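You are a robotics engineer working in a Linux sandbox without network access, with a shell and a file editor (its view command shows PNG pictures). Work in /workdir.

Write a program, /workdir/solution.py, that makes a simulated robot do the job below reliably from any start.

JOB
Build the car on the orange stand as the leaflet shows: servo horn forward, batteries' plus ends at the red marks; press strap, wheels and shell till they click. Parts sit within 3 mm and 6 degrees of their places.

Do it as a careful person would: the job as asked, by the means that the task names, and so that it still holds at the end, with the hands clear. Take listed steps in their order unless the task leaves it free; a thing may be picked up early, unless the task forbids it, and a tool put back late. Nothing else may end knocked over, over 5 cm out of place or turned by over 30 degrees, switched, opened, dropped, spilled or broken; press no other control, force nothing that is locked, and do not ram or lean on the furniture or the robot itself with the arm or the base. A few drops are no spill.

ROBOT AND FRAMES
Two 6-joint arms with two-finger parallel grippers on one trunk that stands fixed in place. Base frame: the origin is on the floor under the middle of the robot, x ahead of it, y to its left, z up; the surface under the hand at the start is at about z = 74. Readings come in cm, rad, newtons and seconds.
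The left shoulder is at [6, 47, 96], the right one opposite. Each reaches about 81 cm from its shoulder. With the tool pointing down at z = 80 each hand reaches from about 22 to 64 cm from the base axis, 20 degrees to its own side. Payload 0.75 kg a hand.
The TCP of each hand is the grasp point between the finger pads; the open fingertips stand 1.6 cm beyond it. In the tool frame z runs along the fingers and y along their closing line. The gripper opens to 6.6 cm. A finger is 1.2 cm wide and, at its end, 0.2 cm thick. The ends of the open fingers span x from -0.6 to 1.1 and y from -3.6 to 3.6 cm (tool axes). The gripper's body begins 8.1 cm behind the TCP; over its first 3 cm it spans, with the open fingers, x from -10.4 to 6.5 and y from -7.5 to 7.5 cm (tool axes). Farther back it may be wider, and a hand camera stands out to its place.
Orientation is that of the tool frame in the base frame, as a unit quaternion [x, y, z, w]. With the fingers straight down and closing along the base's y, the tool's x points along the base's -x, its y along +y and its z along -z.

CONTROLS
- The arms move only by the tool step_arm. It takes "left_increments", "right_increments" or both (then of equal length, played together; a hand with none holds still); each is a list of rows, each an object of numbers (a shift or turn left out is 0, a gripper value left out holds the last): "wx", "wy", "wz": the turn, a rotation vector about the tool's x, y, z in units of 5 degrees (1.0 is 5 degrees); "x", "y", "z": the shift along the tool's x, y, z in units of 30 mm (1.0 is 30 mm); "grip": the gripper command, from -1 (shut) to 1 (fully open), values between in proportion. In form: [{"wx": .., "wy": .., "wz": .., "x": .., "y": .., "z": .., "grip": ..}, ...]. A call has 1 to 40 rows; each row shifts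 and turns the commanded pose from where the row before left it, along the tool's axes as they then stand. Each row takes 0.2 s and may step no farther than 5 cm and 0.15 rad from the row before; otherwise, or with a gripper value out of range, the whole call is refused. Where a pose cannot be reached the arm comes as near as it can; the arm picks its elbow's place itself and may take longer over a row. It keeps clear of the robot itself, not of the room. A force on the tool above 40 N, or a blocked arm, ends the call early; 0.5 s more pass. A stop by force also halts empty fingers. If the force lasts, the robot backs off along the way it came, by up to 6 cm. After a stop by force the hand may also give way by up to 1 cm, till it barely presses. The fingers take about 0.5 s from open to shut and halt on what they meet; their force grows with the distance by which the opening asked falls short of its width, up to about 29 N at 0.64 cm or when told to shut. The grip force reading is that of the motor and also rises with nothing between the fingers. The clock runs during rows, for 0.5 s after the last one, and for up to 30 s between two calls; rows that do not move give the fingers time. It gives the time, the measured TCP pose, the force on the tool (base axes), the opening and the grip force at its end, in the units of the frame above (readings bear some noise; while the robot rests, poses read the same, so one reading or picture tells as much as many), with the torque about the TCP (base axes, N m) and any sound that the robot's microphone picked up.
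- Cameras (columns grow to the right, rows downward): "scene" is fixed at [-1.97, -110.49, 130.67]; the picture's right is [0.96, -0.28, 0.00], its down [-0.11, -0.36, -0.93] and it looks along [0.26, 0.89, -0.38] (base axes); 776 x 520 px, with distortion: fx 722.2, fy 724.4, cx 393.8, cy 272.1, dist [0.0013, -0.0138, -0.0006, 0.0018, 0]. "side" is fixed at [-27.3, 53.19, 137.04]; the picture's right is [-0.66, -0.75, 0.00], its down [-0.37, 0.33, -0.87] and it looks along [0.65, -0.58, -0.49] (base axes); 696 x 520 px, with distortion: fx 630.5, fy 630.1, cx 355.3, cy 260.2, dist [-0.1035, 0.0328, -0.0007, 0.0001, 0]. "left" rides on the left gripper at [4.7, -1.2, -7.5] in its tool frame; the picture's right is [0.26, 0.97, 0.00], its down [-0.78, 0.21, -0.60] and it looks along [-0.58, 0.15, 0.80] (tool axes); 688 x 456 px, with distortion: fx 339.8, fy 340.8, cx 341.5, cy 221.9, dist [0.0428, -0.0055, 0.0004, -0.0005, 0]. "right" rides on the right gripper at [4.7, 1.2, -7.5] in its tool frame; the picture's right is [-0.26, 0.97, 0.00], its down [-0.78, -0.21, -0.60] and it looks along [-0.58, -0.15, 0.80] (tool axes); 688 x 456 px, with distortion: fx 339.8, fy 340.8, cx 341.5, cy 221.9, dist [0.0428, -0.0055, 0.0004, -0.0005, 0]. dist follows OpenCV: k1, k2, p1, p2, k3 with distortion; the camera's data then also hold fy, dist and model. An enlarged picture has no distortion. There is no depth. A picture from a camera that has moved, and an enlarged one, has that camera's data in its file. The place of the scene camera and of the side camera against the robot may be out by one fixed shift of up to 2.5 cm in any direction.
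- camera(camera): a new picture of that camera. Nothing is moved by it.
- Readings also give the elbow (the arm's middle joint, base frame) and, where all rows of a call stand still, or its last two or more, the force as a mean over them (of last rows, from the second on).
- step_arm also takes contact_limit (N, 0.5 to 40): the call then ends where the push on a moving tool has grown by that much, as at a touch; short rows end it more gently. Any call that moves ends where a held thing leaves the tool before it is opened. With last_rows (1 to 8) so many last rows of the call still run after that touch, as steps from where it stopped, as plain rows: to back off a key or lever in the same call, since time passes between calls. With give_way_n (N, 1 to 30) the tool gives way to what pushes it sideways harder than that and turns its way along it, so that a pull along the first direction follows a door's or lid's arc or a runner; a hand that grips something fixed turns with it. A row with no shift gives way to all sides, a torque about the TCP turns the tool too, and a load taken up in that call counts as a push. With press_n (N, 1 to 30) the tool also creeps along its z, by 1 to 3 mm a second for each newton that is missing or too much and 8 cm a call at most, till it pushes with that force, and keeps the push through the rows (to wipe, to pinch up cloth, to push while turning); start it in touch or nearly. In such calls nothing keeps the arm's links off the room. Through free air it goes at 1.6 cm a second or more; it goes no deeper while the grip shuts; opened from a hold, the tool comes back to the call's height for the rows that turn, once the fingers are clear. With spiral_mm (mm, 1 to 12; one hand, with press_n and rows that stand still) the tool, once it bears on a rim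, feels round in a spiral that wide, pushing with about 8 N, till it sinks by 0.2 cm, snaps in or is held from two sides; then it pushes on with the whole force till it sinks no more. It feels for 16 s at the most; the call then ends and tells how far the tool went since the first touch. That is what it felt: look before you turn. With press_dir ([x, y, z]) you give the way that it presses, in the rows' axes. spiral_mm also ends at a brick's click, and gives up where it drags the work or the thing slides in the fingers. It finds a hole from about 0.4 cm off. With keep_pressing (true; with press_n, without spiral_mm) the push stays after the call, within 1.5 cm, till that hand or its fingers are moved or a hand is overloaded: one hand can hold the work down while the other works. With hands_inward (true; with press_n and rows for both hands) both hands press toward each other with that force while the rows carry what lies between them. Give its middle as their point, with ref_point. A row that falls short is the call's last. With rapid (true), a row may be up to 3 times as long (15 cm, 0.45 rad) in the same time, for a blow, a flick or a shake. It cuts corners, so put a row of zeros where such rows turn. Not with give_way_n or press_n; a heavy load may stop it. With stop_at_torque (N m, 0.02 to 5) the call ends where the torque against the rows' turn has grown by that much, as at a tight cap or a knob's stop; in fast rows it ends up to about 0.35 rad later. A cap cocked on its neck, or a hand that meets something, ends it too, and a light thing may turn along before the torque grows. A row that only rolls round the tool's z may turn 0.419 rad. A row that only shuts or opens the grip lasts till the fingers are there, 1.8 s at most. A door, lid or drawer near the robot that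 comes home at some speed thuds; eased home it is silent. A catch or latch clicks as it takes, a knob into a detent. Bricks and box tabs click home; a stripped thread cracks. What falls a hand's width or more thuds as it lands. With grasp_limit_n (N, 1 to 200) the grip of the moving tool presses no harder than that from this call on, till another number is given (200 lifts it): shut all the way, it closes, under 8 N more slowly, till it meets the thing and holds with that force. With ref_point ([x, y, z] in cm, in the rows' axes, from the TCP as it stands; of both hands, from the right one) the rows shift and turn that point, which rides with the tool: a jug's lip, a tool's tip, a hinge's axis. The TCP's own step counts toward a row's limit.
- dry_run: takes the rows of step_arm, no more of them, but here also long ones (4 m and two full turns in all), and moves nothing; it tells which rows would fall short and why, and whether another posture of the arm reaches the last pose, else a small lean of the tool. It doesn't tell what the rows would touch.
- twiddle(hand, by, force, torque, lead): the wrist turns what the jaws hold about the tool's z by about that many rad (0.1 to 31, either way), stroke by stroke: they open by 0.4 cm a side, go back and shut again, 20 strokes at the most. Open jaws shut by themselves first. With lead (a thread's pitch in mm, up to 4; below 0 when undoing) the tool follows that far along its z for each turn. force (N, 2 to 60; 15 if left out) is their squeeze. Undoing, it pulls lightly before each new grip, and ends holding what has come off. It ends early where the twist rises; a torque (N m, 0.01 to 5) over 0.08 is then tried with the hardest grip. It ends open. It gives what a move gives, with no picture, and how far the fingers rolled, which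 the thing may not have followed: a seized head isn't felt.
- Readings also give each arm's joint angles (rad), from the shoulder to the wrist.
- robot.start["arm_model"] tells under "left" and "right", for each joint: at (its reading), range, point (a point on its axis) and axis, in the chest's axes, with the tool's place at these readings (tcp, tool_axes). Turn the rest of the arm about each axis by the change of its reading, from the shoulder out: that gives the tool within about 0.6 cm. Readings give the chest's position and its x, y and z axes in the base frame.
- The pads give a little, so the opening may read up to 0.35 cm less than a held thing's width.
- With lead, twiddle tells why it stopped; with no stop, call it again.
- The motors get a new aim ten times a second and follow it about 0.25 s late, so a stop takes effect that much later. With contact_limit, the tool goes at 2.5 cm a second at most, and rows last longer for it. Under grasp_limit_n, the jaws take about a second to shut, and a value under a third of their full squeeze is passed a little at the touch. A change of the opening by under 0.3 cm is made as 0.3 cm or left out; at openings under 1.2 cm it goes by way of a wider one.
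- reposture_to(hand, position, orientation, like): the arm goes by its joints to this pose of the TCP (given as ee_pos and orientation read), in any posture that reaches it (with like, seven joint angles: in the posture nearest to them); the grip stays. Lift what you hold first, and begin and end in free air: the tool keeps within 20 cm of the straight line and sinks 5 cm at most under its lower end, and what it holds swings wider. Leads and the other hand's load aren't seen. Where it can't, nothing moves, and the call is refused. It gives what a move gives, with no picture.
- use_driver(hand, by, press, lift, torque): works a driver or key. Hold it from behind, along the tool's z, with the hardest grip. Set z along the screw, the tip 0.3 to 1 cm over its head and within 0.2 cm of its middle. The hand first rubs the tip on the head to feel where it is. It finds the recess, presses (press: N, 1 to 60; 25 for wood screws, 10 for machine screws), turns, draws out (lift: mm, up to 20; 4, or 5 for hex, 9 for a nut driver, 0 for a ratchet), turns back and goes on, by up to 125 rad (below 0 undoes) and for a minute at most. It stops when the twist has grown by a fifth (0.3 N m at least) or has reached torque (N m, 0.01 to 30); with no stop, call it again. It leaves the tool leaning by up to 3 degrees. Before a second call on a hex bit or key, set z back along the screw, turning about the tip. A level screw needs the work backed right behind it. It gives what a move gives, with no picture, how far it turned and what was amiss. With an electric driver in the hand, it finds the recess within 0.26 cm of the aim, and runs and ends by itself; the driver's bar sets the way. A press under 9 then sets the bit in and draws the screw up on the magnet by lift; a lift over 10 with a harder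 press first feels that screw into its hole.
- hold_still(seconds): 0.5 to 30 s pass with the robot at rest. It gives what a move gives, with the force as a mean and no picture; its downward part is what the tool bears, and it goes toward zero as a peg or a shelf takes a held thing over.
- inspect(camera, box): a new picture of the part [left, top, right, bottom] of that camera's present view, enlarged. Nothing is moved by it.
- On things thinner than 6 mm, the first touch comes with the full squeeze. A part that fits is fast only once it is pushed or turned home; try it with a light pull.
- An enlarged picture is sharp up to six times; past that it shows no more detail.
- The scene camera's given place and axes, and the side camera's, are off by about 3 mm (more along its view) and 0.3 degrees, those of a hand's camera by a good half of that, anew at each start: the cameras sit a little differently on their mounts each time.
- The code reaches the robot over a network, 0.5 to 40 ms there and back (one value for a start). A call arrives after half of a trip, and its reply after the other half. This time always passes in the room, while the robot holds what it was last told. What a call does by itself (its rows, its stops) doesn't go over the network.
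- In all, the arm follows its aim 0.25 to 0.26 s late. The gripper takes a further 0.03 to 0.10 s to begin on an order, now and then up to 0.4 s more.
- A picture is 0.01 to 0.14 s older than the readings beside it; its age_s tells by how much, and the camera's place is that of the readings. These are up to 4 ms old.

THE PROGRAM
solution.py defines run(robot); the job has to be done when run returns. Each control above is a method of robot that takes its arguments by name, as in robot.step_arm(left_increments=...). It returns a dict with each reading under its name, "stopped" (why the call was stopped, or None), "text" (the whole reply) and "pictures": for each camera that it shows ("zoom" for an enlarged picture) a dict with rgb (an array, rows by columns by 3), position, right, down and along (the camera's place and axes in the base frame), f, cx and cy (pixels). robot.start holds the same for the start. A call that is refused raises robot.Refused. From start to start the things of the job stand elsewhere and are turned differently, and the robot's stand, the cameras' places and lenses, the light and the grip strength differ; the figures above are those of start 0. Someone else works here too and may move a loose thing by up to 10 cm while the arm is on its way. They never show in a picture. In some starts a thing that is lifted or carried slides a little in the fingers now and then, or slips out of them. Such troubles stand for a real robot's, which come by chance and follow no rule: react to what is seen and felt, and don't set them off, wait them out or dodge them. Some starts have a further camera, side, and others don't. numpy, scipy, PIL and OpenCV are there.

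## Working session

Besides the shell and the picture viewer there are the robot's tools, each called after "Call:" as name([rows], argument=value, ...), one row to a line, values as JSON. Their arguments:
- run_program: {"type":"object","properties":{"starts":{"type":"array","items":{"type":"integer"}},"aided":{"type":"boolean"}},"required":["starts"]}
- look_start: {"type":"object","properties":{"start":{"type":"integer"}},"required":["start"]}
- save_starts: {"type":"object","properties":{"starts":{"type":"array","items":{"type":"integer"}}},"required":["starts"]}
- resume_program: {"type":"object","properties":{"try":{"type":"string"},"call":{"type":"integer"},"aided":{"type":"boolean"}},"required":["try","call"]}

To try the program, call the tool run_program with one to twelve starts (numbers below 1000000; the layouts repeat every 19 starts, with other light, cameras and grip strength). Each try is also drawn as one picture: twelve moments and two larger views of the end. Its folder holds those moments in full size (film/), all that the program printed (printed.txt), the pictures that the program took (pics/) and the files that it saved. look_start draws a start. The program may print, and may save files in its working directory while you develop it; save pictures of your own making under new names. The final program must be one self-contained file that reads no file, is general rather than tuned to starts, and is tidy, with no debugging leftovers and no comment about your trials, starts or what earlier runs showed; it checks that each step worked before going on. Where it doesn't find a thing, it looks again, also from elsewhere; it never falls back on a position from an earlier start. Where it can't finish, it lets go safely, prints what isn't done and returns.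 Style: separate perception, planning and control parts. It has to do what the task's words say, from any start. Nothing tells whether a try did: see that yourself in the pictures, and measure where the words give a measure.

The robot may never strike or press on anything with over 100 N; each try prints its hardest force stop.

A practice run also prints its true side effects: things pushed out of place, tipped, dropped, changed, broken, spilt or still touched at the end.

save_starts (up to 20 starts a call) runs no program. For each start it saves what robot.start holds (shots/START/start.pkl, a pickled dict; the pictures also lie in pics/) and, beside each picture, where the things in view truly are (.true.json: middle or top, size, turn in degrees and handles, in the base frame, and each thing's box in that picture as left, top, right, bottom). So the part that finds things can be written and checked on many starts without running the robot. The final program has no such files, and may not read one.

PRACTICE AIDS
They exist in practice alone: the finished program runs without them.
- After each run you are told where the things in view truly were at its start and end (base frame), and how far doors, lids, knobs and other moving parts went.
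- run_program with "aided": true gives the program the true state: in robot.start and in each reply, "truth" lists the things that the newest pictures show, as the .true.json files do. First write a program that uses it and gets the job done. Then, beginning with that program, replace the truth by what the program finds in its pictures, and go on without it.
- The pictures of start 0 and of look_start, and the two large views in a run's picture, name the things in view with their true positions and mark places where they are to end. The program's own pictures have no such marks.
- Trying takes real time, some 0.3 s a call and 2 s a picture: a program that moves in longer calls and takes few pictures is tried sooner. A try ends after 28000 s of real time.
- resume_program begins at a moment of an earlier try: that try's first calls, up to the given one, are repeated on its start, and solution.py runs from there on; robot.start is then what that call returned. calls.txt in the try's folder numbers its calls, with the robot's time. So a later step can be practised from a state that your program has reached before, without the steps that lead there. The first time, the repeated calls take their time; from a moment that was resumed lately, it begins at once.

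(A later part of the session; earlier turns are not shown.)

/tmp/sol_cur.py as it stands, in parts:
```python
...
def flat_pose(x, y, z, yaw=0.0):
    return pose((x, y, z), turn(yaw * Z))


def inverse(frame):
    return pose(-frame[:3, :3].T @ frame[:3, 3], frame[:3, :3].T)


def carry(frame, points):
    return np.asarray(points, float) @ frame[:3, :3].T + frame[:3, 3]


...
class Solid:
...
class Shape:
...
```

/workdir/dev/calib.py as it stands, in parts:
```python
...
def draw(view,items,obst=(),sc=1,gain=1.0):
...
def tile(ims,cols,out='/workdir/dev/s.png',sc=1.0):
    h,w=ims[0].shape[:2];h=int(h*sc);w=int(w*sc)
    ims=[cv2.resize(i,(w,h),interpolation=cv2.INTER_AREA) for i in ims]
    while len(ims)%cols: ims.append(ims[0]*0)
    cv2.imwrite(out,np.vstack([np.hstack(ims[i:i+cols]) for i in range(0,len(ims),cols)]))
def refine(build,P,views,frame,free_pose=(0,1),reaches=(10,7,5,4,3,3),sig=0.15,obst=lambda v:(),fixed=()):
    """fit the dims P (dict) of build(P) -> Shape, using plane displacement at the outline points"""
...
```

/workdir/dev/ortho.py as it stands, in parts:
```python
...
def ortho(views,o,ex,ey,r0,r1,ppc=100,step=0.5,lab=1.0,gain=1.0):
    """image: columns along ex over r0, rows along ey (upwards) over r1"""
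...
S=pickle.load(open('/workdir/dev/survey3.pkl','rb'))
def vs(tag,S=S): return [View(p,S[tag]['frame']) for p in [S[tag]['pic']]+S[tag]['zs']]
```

View /workdir/dev/p_motor.png

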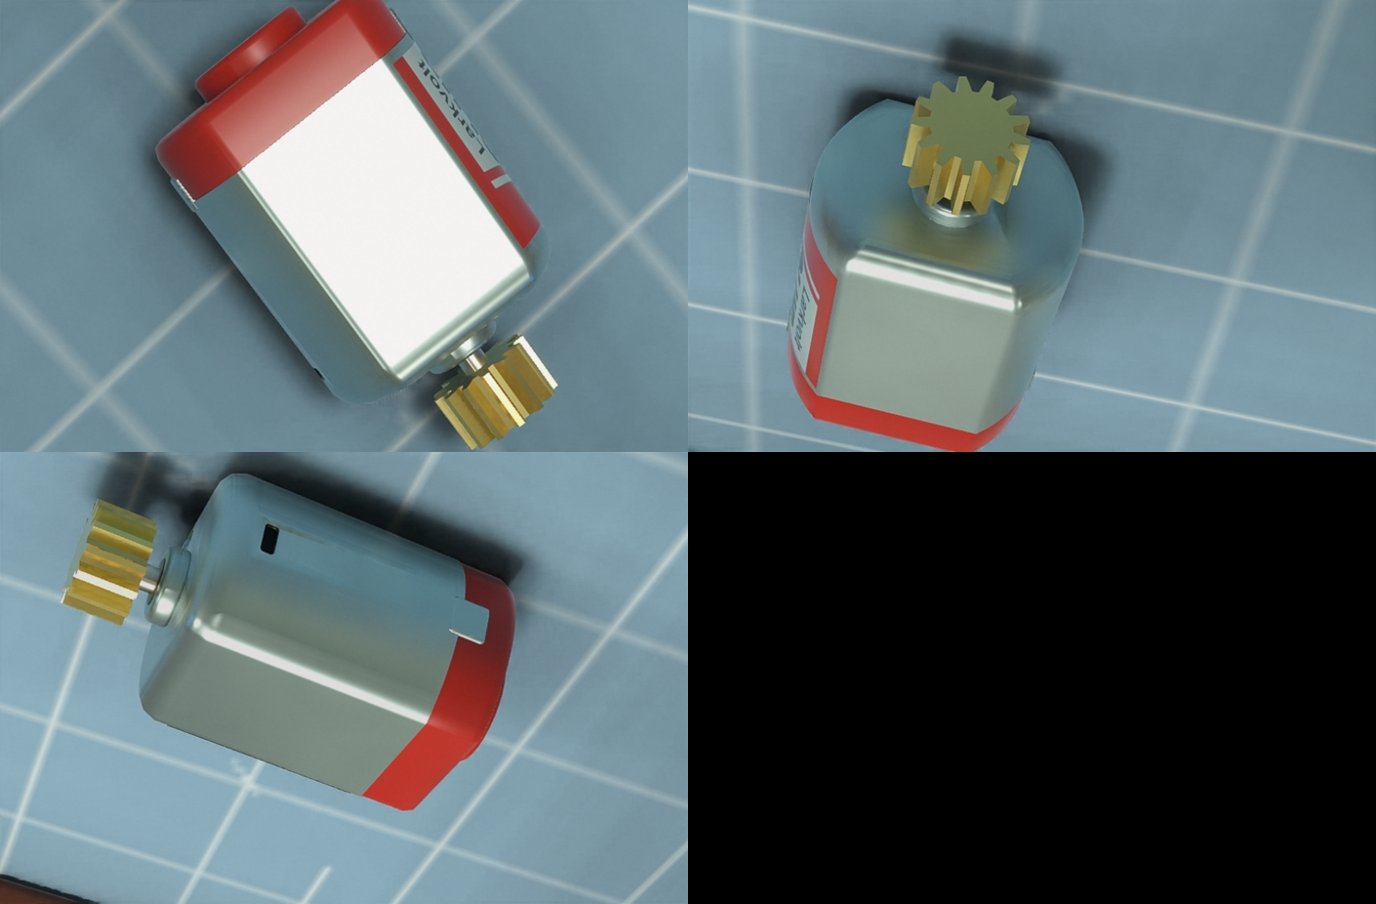

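View /workdir/start0/pics/000_scene.png

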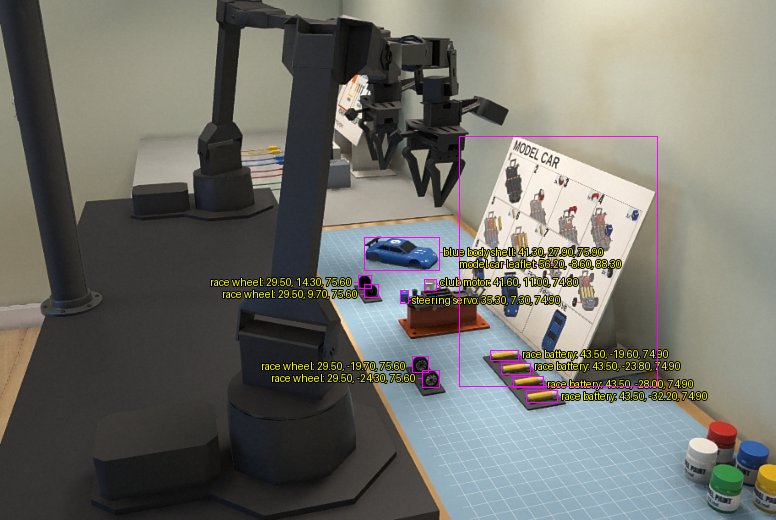

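View /workdir/dev/p_servo.png

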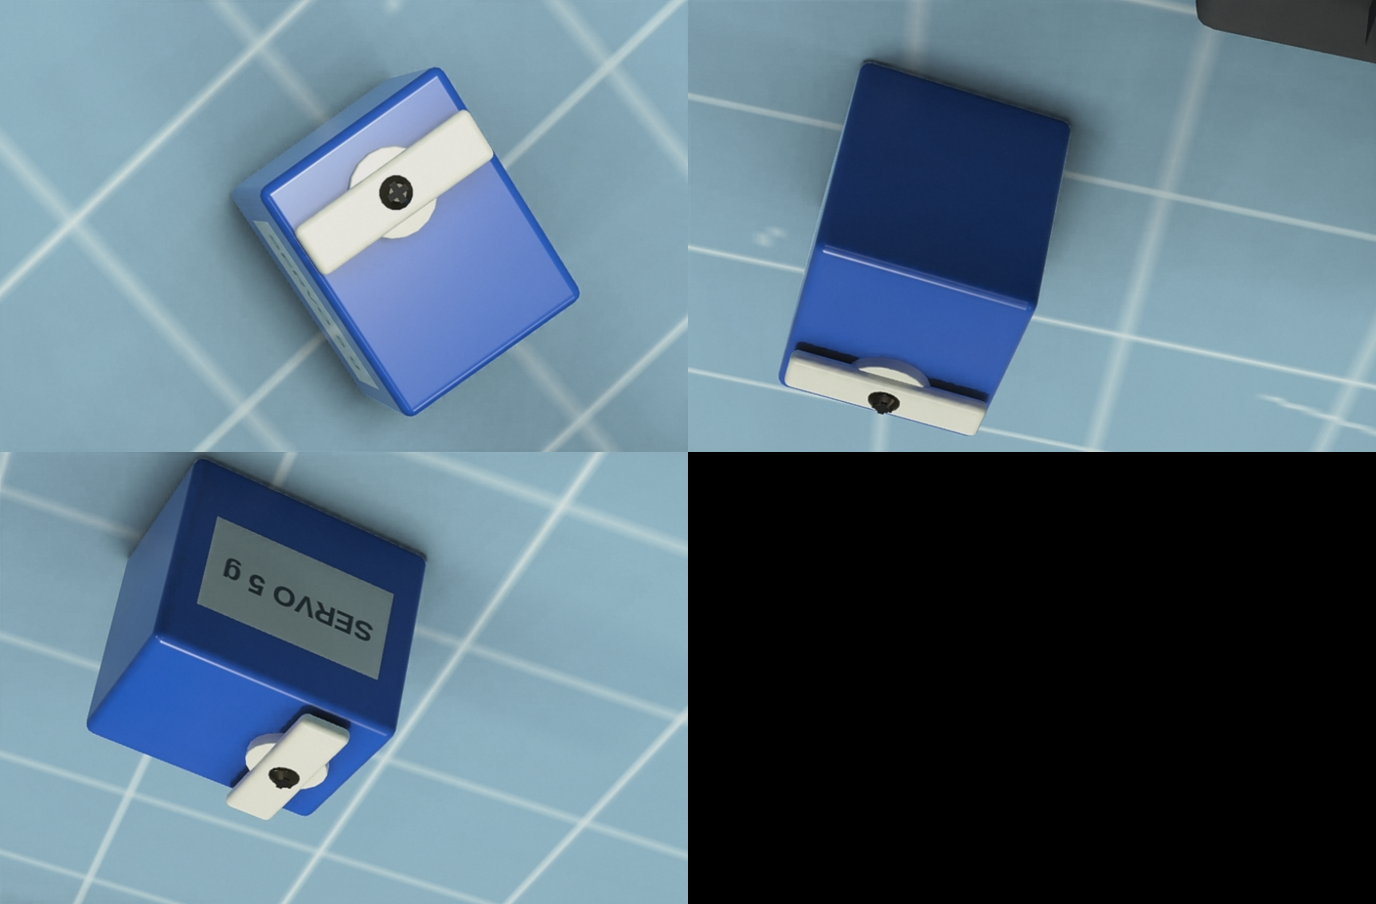

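View /workdir/dev/p_strap.png

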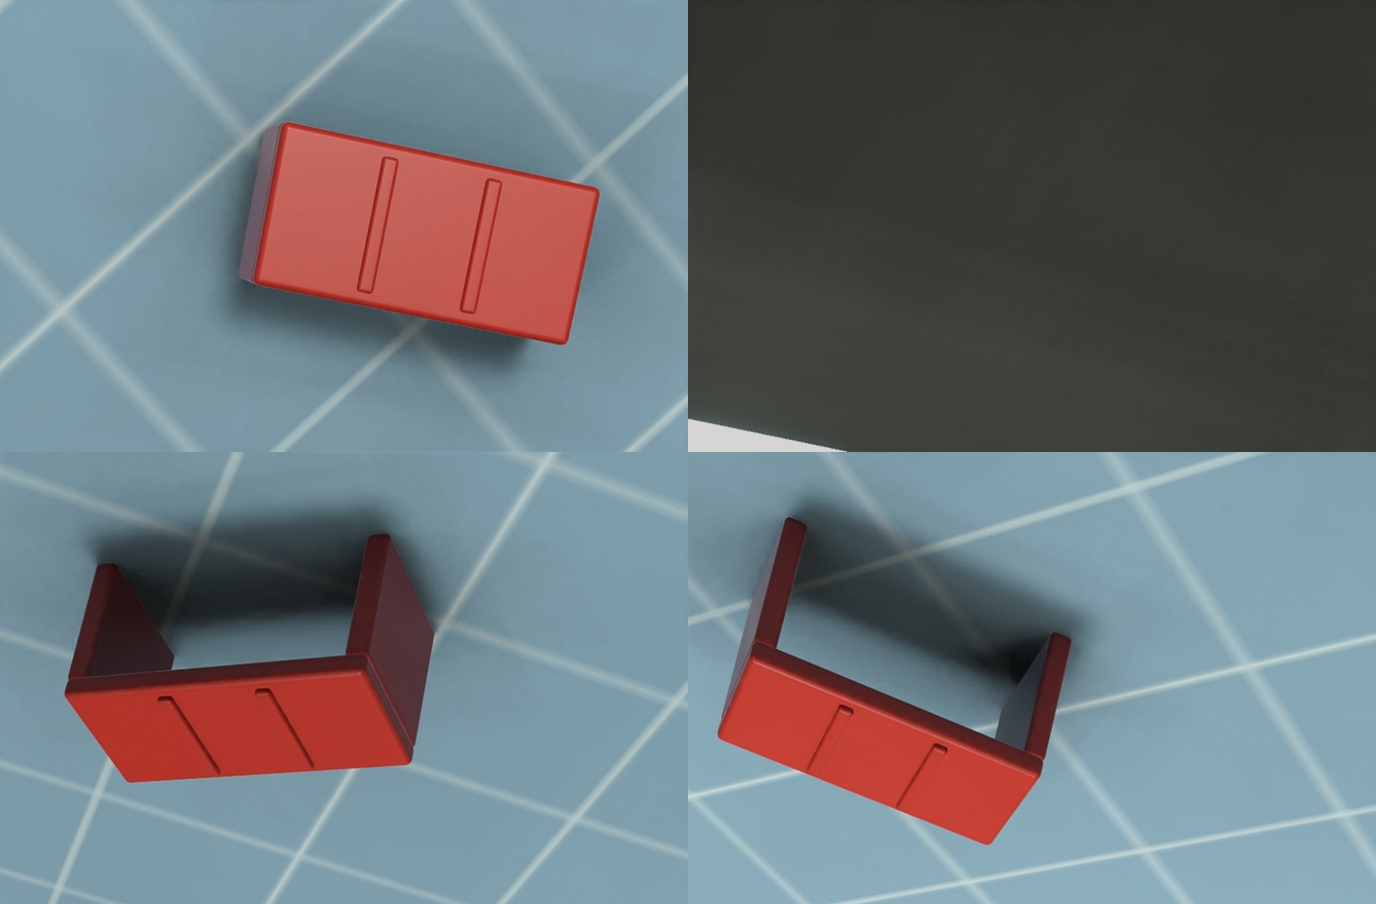

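View /workdir/dev/p_shell.png

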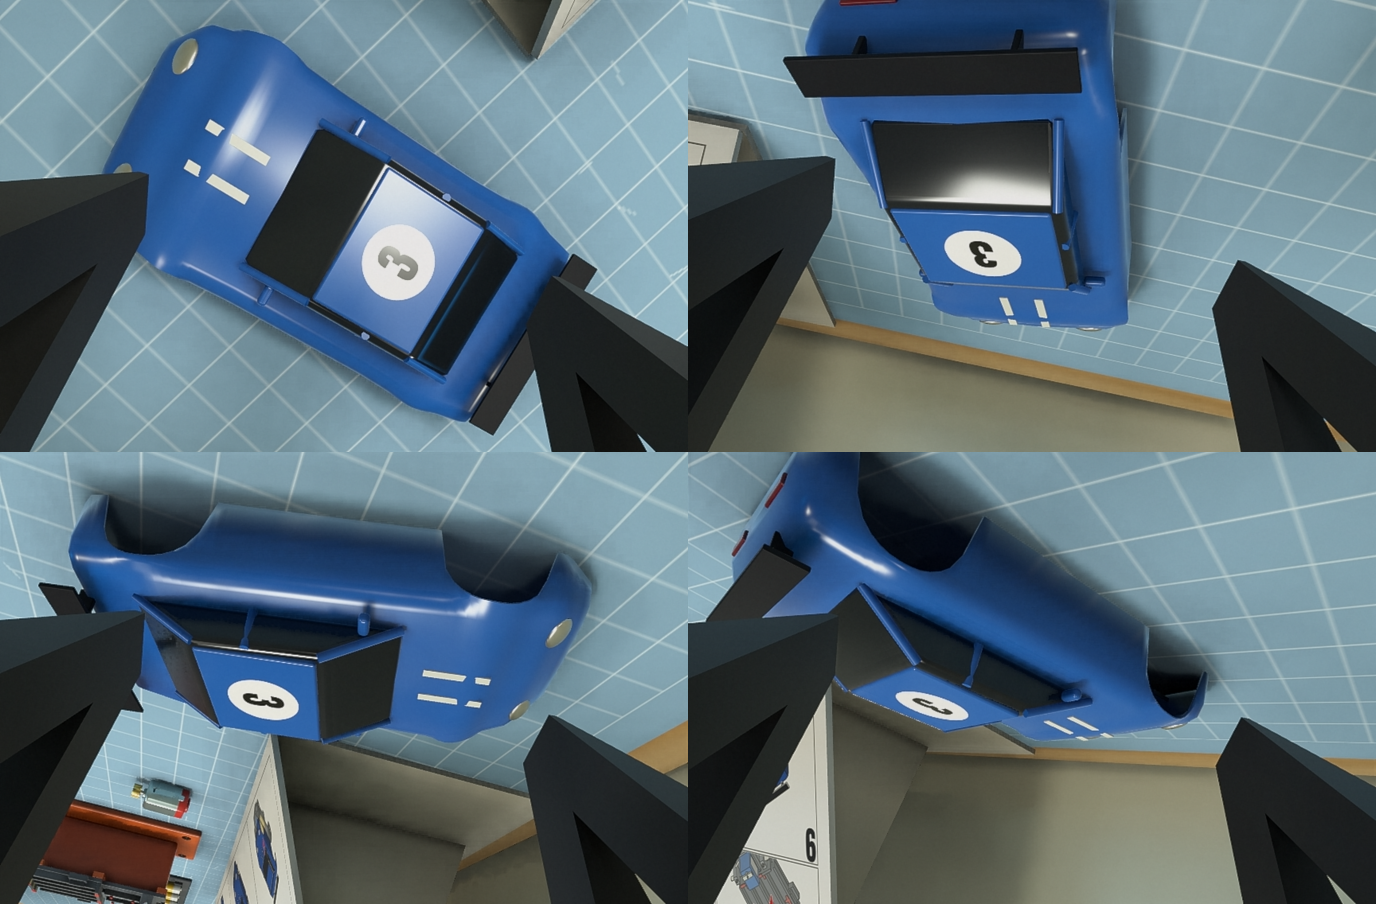

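```bash
cd /workdir/dev; cat > t3.py <<'E'
from calib import *
ims=[]
for n,c,h in [('motor',(43.4,1.6),75.5),('servo',(34.3,2.3),75.6),('strap',(28.6,19.6),75.3)]:
    ims.append(ortho(vs(n+'_top'),(0,0,h),X,Y,(c[0]-2.3,c[0]+2.3),(c[1]-2.3,c[1]+2.3),ppc=100))
tile(ims,3)
E
python t3.py
```

```text
(no output)
```

View /workdir/dev/s.png

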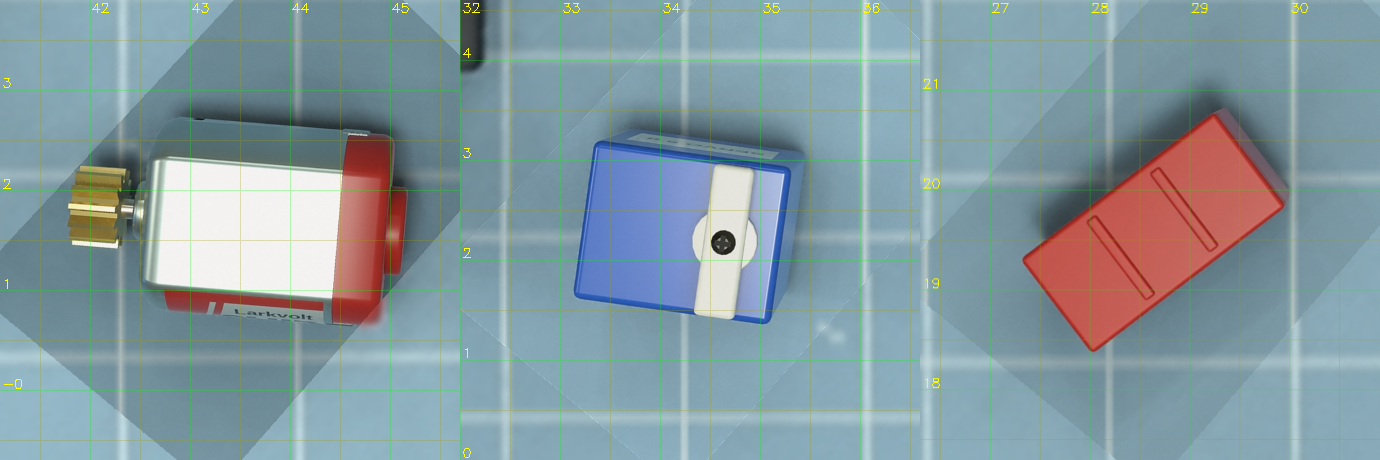

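```bash
cd /workdir/dev; cat > c_parts.py <<'E'
from calib import *
G=lambda P:type('G',(),P)
def motor(P):
    g=G(P)
    return Shape([rod(0,(0,g.h),[g.r,g.r,g.r-0.15],(g.c,g.e-0.15,g.e),'grey',g.h),rod(0,(0,g.h),g.r2,(-g.e,g.c),'red',g.h),rod(0,(0,g.h),g.br,(g.b,-g.e),'red'),
      rod(0,(0,g.h),g.nr,(g.e,g.n),'grey',sides=16),rod(0,(0,g.h),g.pr,(g.p0,g.p1),'yellow',sides=16)])
def servo(P):
    g=G(P)
    return Shape([box((-g.a,g.a),(-g.b,g.b),(0,g.h),'blue'),rod(2,(g.x,0),g.r,(g.h,g.h1),'white'),box((g.x-g.w,g.x+g.w),(-g.l,g.l),(g.h1,g.h2),'white'),rod(2,(g.x,0),g.sr,(g.h2,g.h3),'black',sides=16)])
def strap(P):
    g=G(P)
    return Shape([box((-g.a,g.a),(-g.b,g.b),(g.h0,g.h),'red')]+[box((-g.a,g.a),(s*g.b0,s*g.b),(0,g.h0),'red') for s in(-1,1)])
out={};ims=[]
for n,b,P,F,tags in [('motor',motor,dict(h=.75,r=1,r2=1,c=-.7,e=1.2,br=.45,b=-1.4,nr=.3,n=1.35,pr=.4,p0=1.5,p1=2.0),flat_pose(43.75,1.6,74,175*DEG),'top a b'),
   ('servo',servo,dict(a=1,b=.8,h=1.6,x=-.4,r=.32,h1=1.72,w=.2,l=.75,h2=1.85,sr=.12,h3=1.9),flat_pose(34.2,2.28,74,172*DEG),'top a b'),
   ('strap',strap,dict(a=.6,b=1.25,b0=1.07,h0=1.12,h=1.28),flat_pose(28.63,19.57,74,127*DEG),'top b c')]:
    V=[vs(n+'_'+t)[1] for t in tags.split()]
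    P,F=refine(b,P,V,F,free_pose=(0,1,5),reaches=(16,12,10,8,6,5,4,3,3))
    ims+=[draw(v,[(b(P),F)]) for v in V]
    out[n]=F
pickle.dump(out,open('parts3.pkl','wb'))
tile(ims,3,sc=0.8)
E
python c_parts.py
```

```text
score 0.216 [43.74  1.61 74.  ] yaw 175.13 {'h': 0.778, 'r': 1.004, 'r2': 0.99, 'c': -0.734, 'e': 1.219, 'br': 0.466, 'b': -1.383, 'nr': 0.28, 'n': 1.333, 'pr': 0.414, 'p0': 1.539, 'p1': 2.027}
score 0.318 [34.24  2.3  74.  ] yaw 172.11 {'a': 0.987, 'b': 0.783, 'h': 1.695, 'x': -0.435, 'r': 0.3, 'h1': 1.781, 'w': 0.199, 'l': 0.751, 'h2': 1.861, 'sr': 0.111, 'h3': 1.921}
score 0.452 [28.66 19.59 74.  ] yaw 127.22 {'a': 0.595, 'b': 1.208, 'b0': 1.059, 'h0': 1.138, 'h': 1.269}
```

View /workdir/dev/s.png

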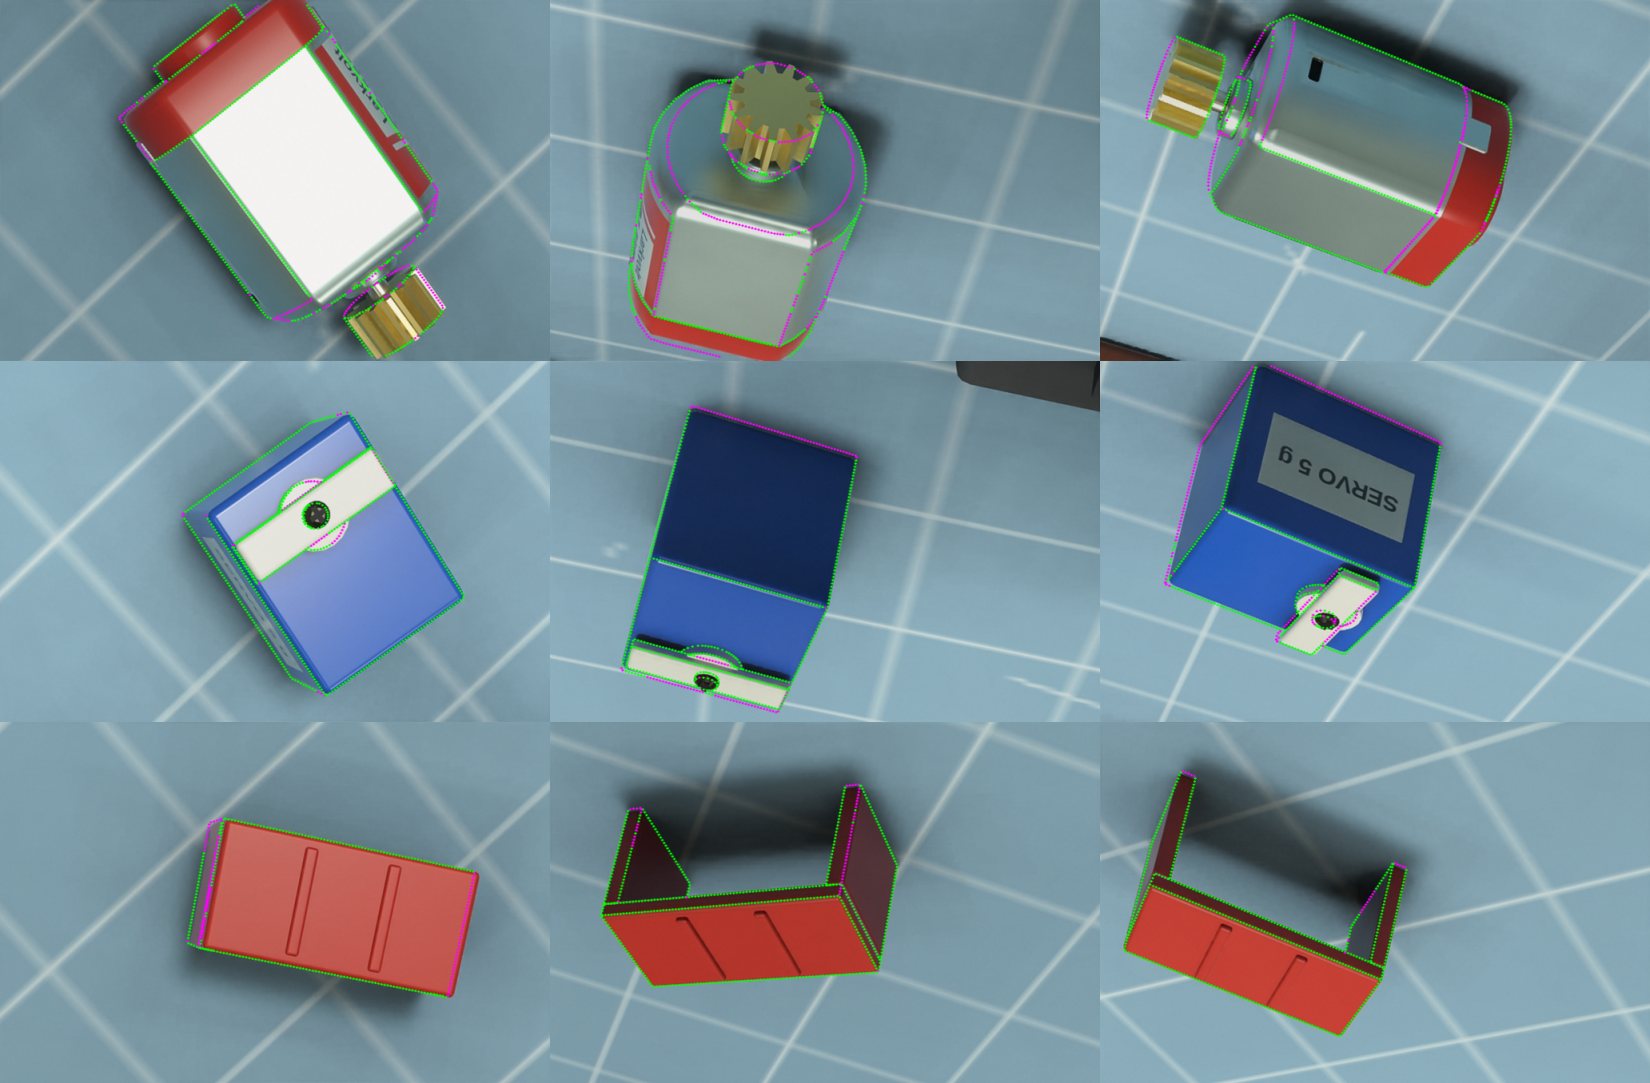

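```bash
cd /workdir/dev; cat > t3.py <<'E'
from calib import *
F=flat_pose(48.3,22.5,74,197*DEG)
o=F[:3,3];ex=F[:3,0];ey=F[:3,1]
a=ortho(vs('shell_top'),o+3.8*Z,ex,ey,(-9,9),(-4.5,4.5),ppc=70)
b=ortho(vs('shell_top'),o+2.0*Z,ex,ey,(-9,9),(-4.5,4.5),ppc=70)
tile([a,b],1)
for t in ['shell_top','shell_a','shell_b','shell_c']: print(t,carry(inverse(F),S[t]['frame'][:3,3]))
E
python t3.py
```

```text
shell_top [-2.81 -1.38 21.74]
shell_a [15.4  -5.38 13.32]
shell_b [ -2.48 -16.3   13.45]
shell_c [  9.14 -16.48   9.08]
```

View /workdir/dev/s.png

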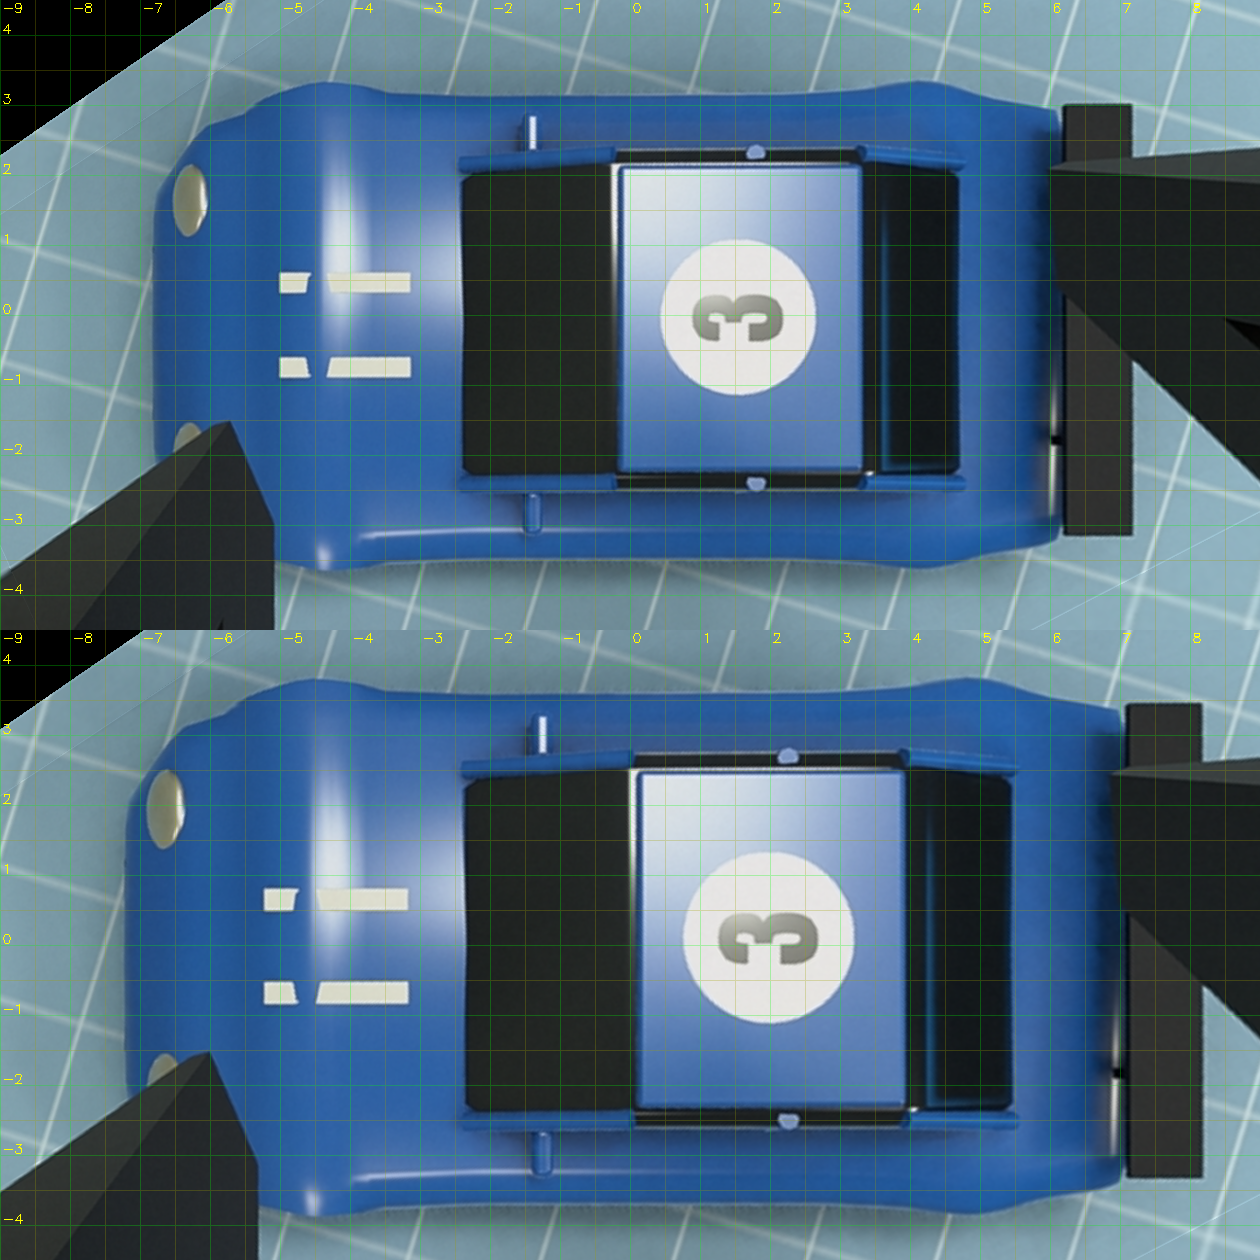

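```bash
cd /workdir/dev; cat > t3.py <<'E'
from calib import *
F=flat_pose(48.3,22.5,74,197*DEG)
o=F[:3,3];ex=F[:3,0];ey=F[:3,1]
a=ortho(vs('shell_b'),o-3.7*ey,ex,Z,(-9,9),(-0.5,5.5),ppc=70,gain=1.5)
b=ortho(vs('shell_b'),o-2.4*ey,ex,Z,(-9,9),(-0.5,5.5),ppc=70,gain=1.5)
c=ortho(vs('shell_c'),o-2.4*ey,ex,Z,(-9,9),(-0.5,5.5),ppc=70,gain=1.5)
tile([a,b,c],1)
E
python t3.py
```

```text
(no output)
```

View /workdir/dev/s.png

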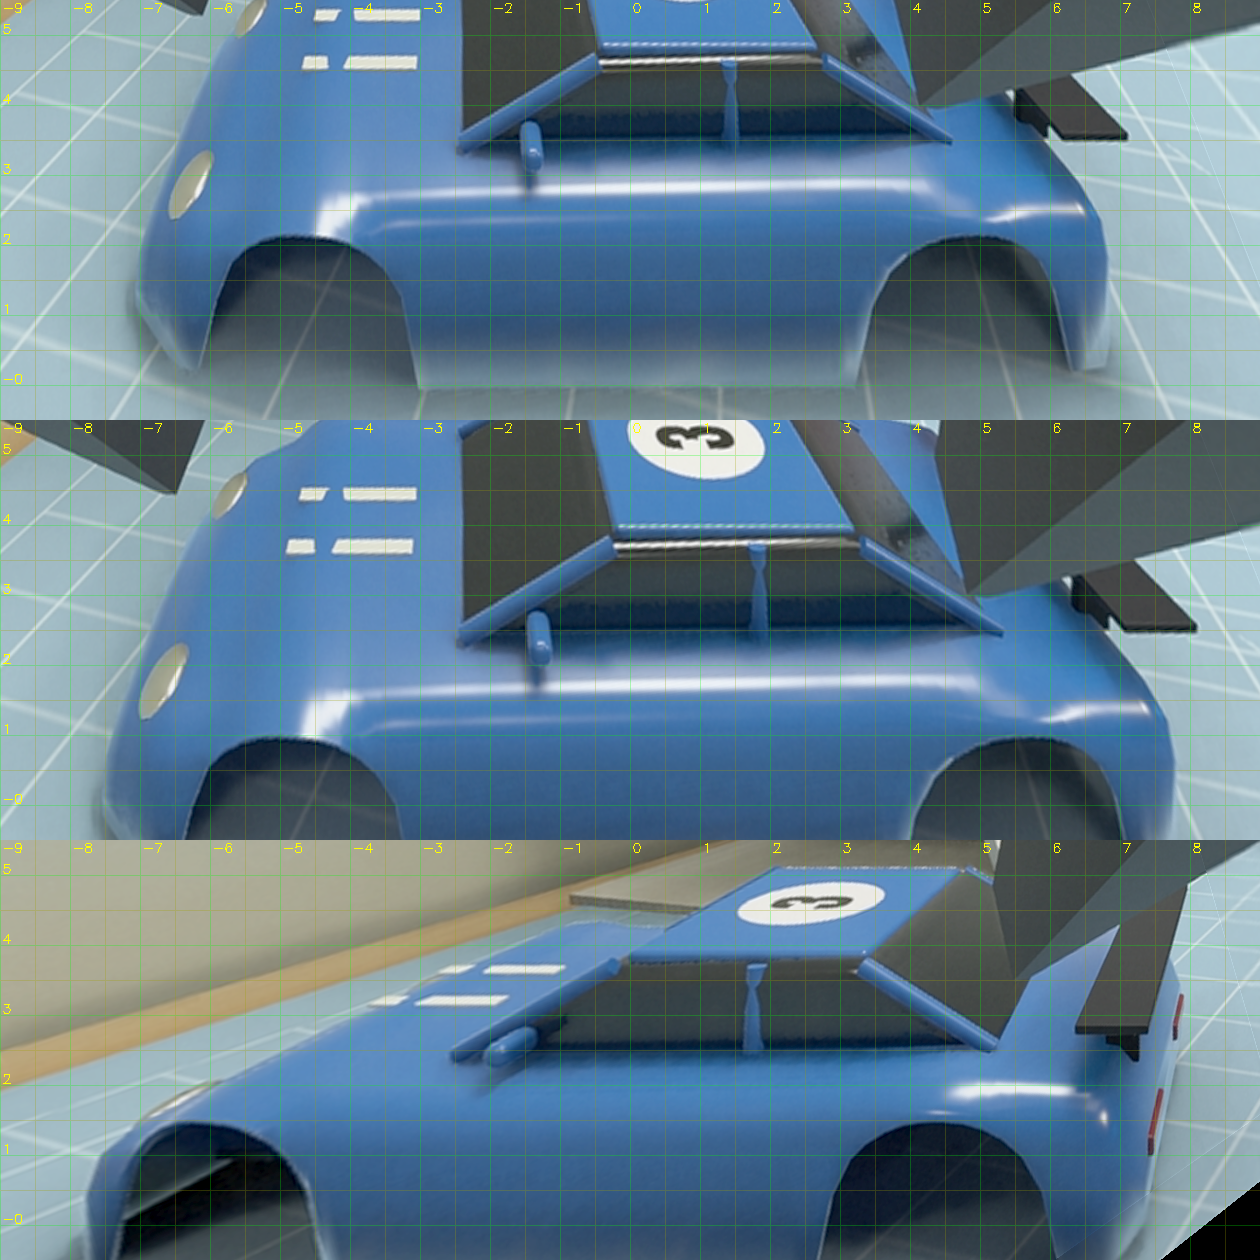

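```bash
cd /workdir/dev; cat > t3.py <<'E'
from calib import *
ims=[]
for t in ['wh_top','wh_side','wh_front','wh_in','bat_top','bat_side']:
    ims+=[(255*(v.rgb[:,:,::-1]/255.)**(1/1.6)).astype(np.uint8) for v in vs(t)[1:]]
    print(t,S[t]['frame'][:3,3])
tile(ims,3,sc=0.8)
E
python t3.py
```

```text
wh_top [ 30.21 -27.6   91.7 ]
wh_side [ 28.3  -39.8   83.72]
wh_front [ 16.49 -24.39  84.65]
wh_in [ 28.48 -16.81  88.51]
bat_top [ 44.02 -29.15  91.95]
bat_side [ 32.69 -35.95  84.78]
```

View /workdir/dev/s.png

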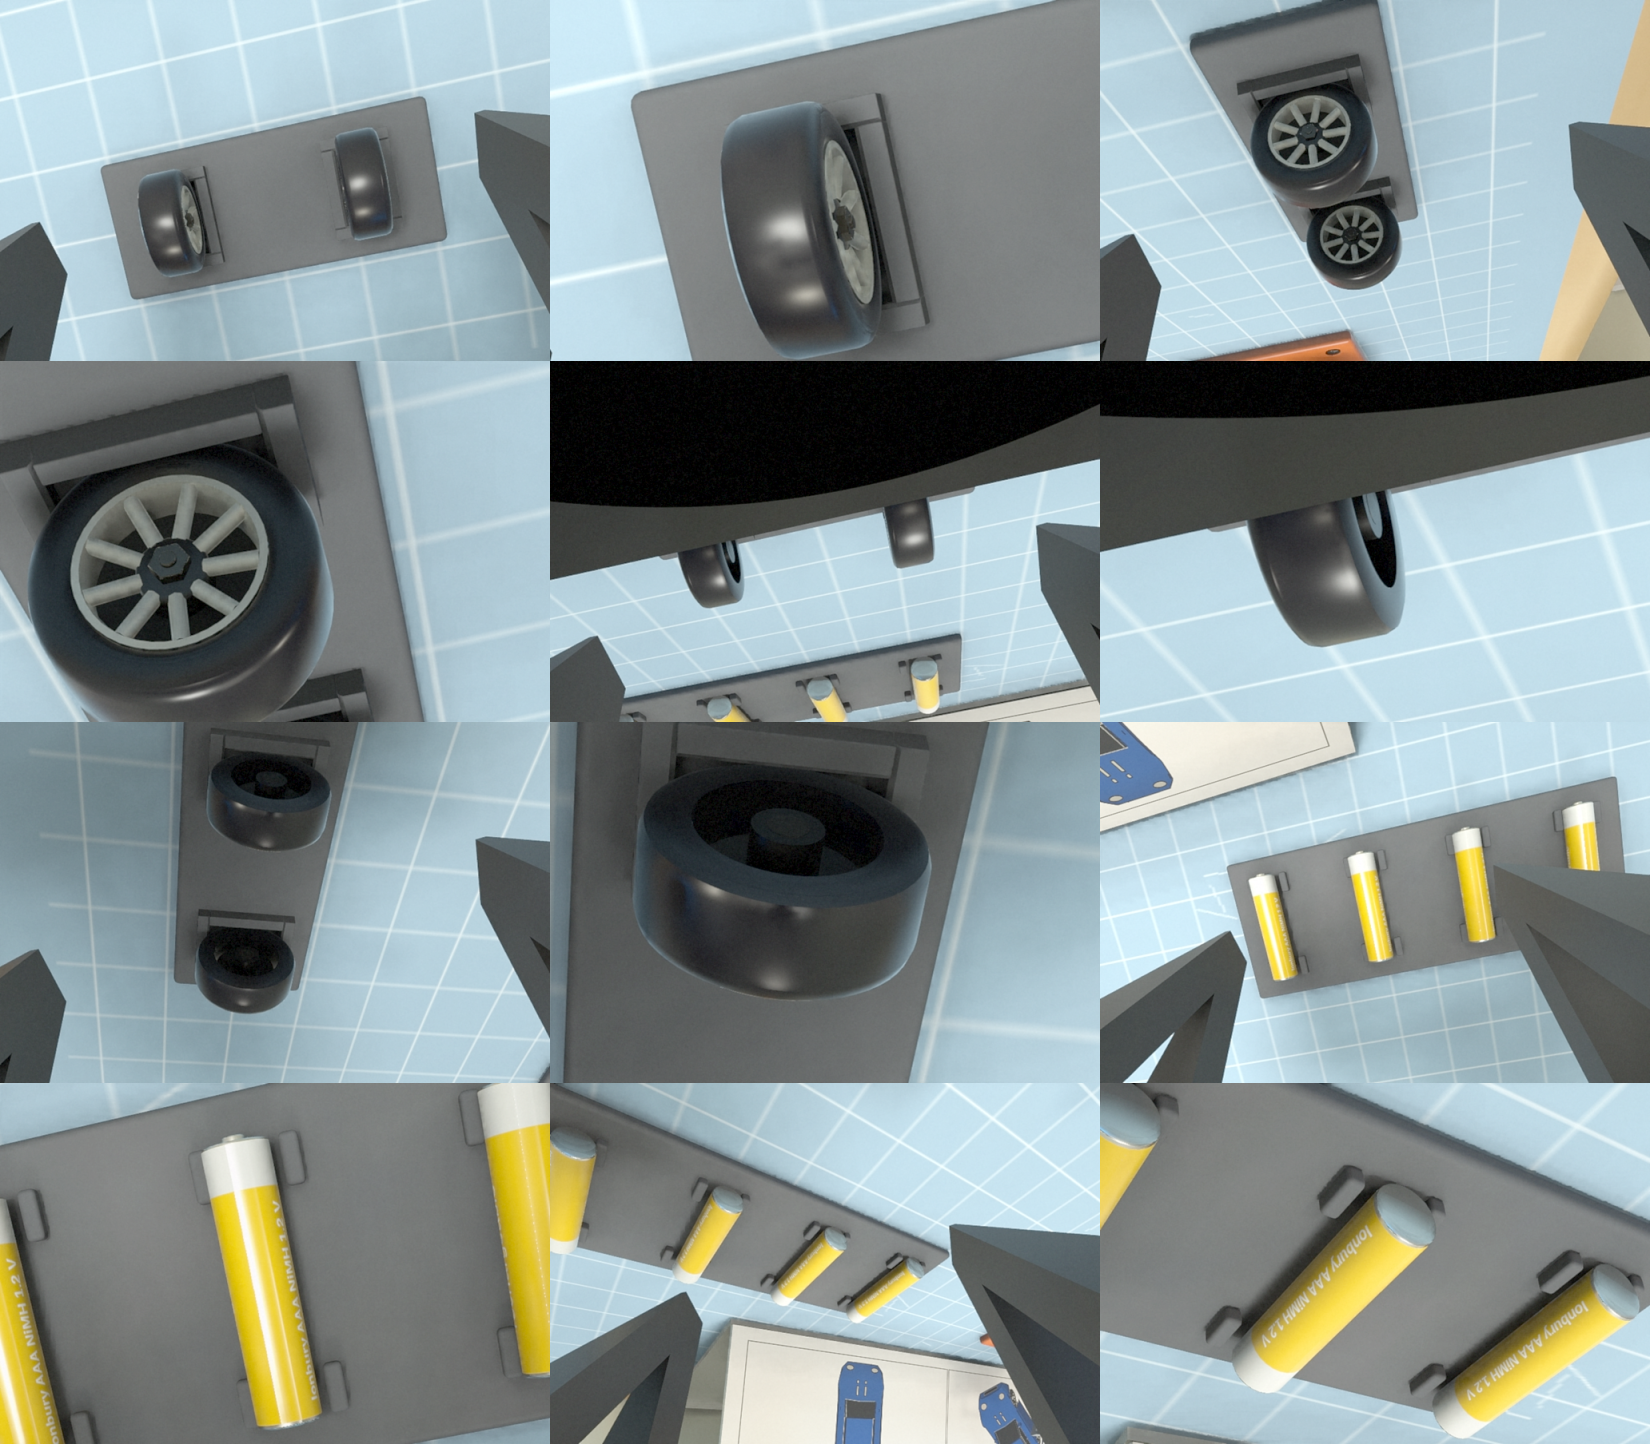

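```bash
cd /workdir/dev; cat > c_parts2.py <<'E'
from calib import *
G=lambda P:type('G',(),P)
def wheelrack(P):
    g=G(P);S=[box((-g.a,g.a),(-g.b,g.b),(0,g.t))]
    for y in (g.y0,g.y1):
        S.append(rod(1,(0,g.z),[g.r1,g.r,g.r,g.r1],y+np.array([-g.w,-g.w1,g.w1,g.w]),'grey'))
        S.append(rod(1,(0,g.z),g.rr,(y-g.ry,y),'white'))
    for y in (-g.s,g.s):
        S.append(box((-g.ca,g.ca),(y-g.cb,y+g.cb),(g.t,g.ch)))
    return Shape(S)
def batrack(P):
    g=G(P);S=[box((-g.a,g.a),(-g.b,g.b),(0,g.t))]
    for i in range(4):
        y=P['y%d'%i];x=P['x%d'%i]
        S.append(rod(0,(y,g.z),g.r,(x-g.l,x+g.m),'yellow'))
        S.append(rod(0,(y,g.z),g.r,(x+g.m,x+g.l),'white'))
        S.append(rod(0,(y,g.z),g.nr,(x+g.l,x+g.n),'white',sides=12))
    return Shape(S)
def shell(P):
    g=G(P)
    S=[Solid([(x,s*g.cw,z) for s in(-1,1) for x,z in[(g.c0,g.z0),(g.c1,g.z1),(g.c2,g.z1),(g.c3,g.z0)]],'black'),
       box((g.r0,g.r1),(-g.rw,g.rw),(g.z1,g.rz),'blue'),rod(2,(g.dx,0),g.dr,(g.rz,g.rz+0.01),'white'),
       box((g.w0,g.w1),(-g.ww,g.ww),(g.wz,g.wz+0.1),'black')]
    S+=[box((g.s0,g.s1),(s*g.sy0,s*g.sy1),(g.sz-0.01,g.sz),'white') for s in(-1,1)]
    S.append(box((-3.2,3.2),(-g.bw,g.bw),(0,1),'blue'))
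    return Shape(S)
out={};ims=[]
for n,b,P,F,tags,fp,fx in [('wh',wheelrack,dict(a=1.6,b=4.1,t=.4,y0=-2.3,y1=2.3,z=1.65,r=1.25,r1=1.15,w=.5,w1=.35,rr=.8,ry=.51,s=2.3,ca=1.05,cb=.85,ch=.7),flat_pose(30.0,-26,74,0),[('wh_top',1),('wh_top',2),('wh_side',1),('wh_side',2),('wh_in',1),('wh_in',2)],(0,1,5),()),
   ('bat',batrack,dict(a=2.8,b=8.2,t=.4,z=.925,r=.525,l=2.15,m=1.4,n=2.25,nr=.19,y0=-6.3,y1=-2.1,y2=2.1,y3=6.3,x0=0,x1=0,x2=0,x3=0),flat_pose(44.0,-29.9,74,0),[('bat_top',1),('bat_top',2),('bat_side',1),('bat_side',2)],(0,1,5),()),
   ('shell',shell,dict(cw=2.35,c0=-2.5,c1=-.3,c2=3.3,c3=5.1,z0=2.45,z1=3.72,r0=-.2,r1=3.3,rw=2.15,rz=3.8,dx=1.53,dr=1.1,w0=6.5,w1=7.5,ww=3.2,wz=3.1,s0=-4.5,s1=-3.2,sy0=.5,sy1=.8,sz=2.4,bw=3.65),flat_pose(48.3,22.5,74,197*DEG),[('shell_'+t,1) for t in 'top a b c'.split()],(1,5),())]:
    V=[vs(t)[i] for t,i in tags]
    P,F=refine(b,P,V,F,free_pose=fp,reaches=(20,16,12,10,8,6,5,4,3,3),sig=.3)
    ims+=[draw(v,[(b(P),F)],gain=1.5) for v in V[-4:]]
    out[n]=F
tile(ims,3,sc=0.8)
E
python c_parts2.py
```

```text
score 0.335 [ 30.   -26.03  74.  ] yaw -0.02 {'a': 1.771, 'b': 4.129, 't': 0.412, 'y0': -2.248, 'y1': 2.308, 'z': 1.607, 'r': 1.232, 'r1': 1.206, 'w': 0.406, 'w1': 0.334, 'rr': 0.829, 'ry': 0.491, 's': 2.293, 'ca': 0.956, 'cb': 0.841, 'ch': 0.701}
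score 0.389 [ 43.99 -30.02  74.  ] yaw 0.02 {'a': 2.986, 'b': 7.965, 't': 0.311, 'z': 0.96, 'r': 0.513, 'l': 2.098, 'm': 1.403, 'n': 2.261, 'nr': 0.061, 'y0': -6.173, 'y1': -1.998, 'y2': 2.179, 'y3': 6.368, 'x0': -0.013, 'x1': -0.001, 'x2': -0.005, 'x3': -0.048}
score 0.406 [48.3  22.55 74.  ] yaw -162.90 {'cw': 2.315, 'c0': -2.355, 'c1': -0.407, 'c2': 3.263, 'c3': 5.19, 'z0': 2.535, 'z1': 3.75, 'r0': -0.172, 'r1': 3.358, 'rw': 2.213, 'rz': 3.844, 'dx': 1.527, 'dr': 1.113, 'w0': 6.529, 'w1': 7.507, 'ww': 3.18, 'wz': 3.095, 's0': -4.451, 's1': -3.146, 'sy0': 0.479, 'sy1': 0.818, 'sz': 2.511, 'bw': 3.72}
```

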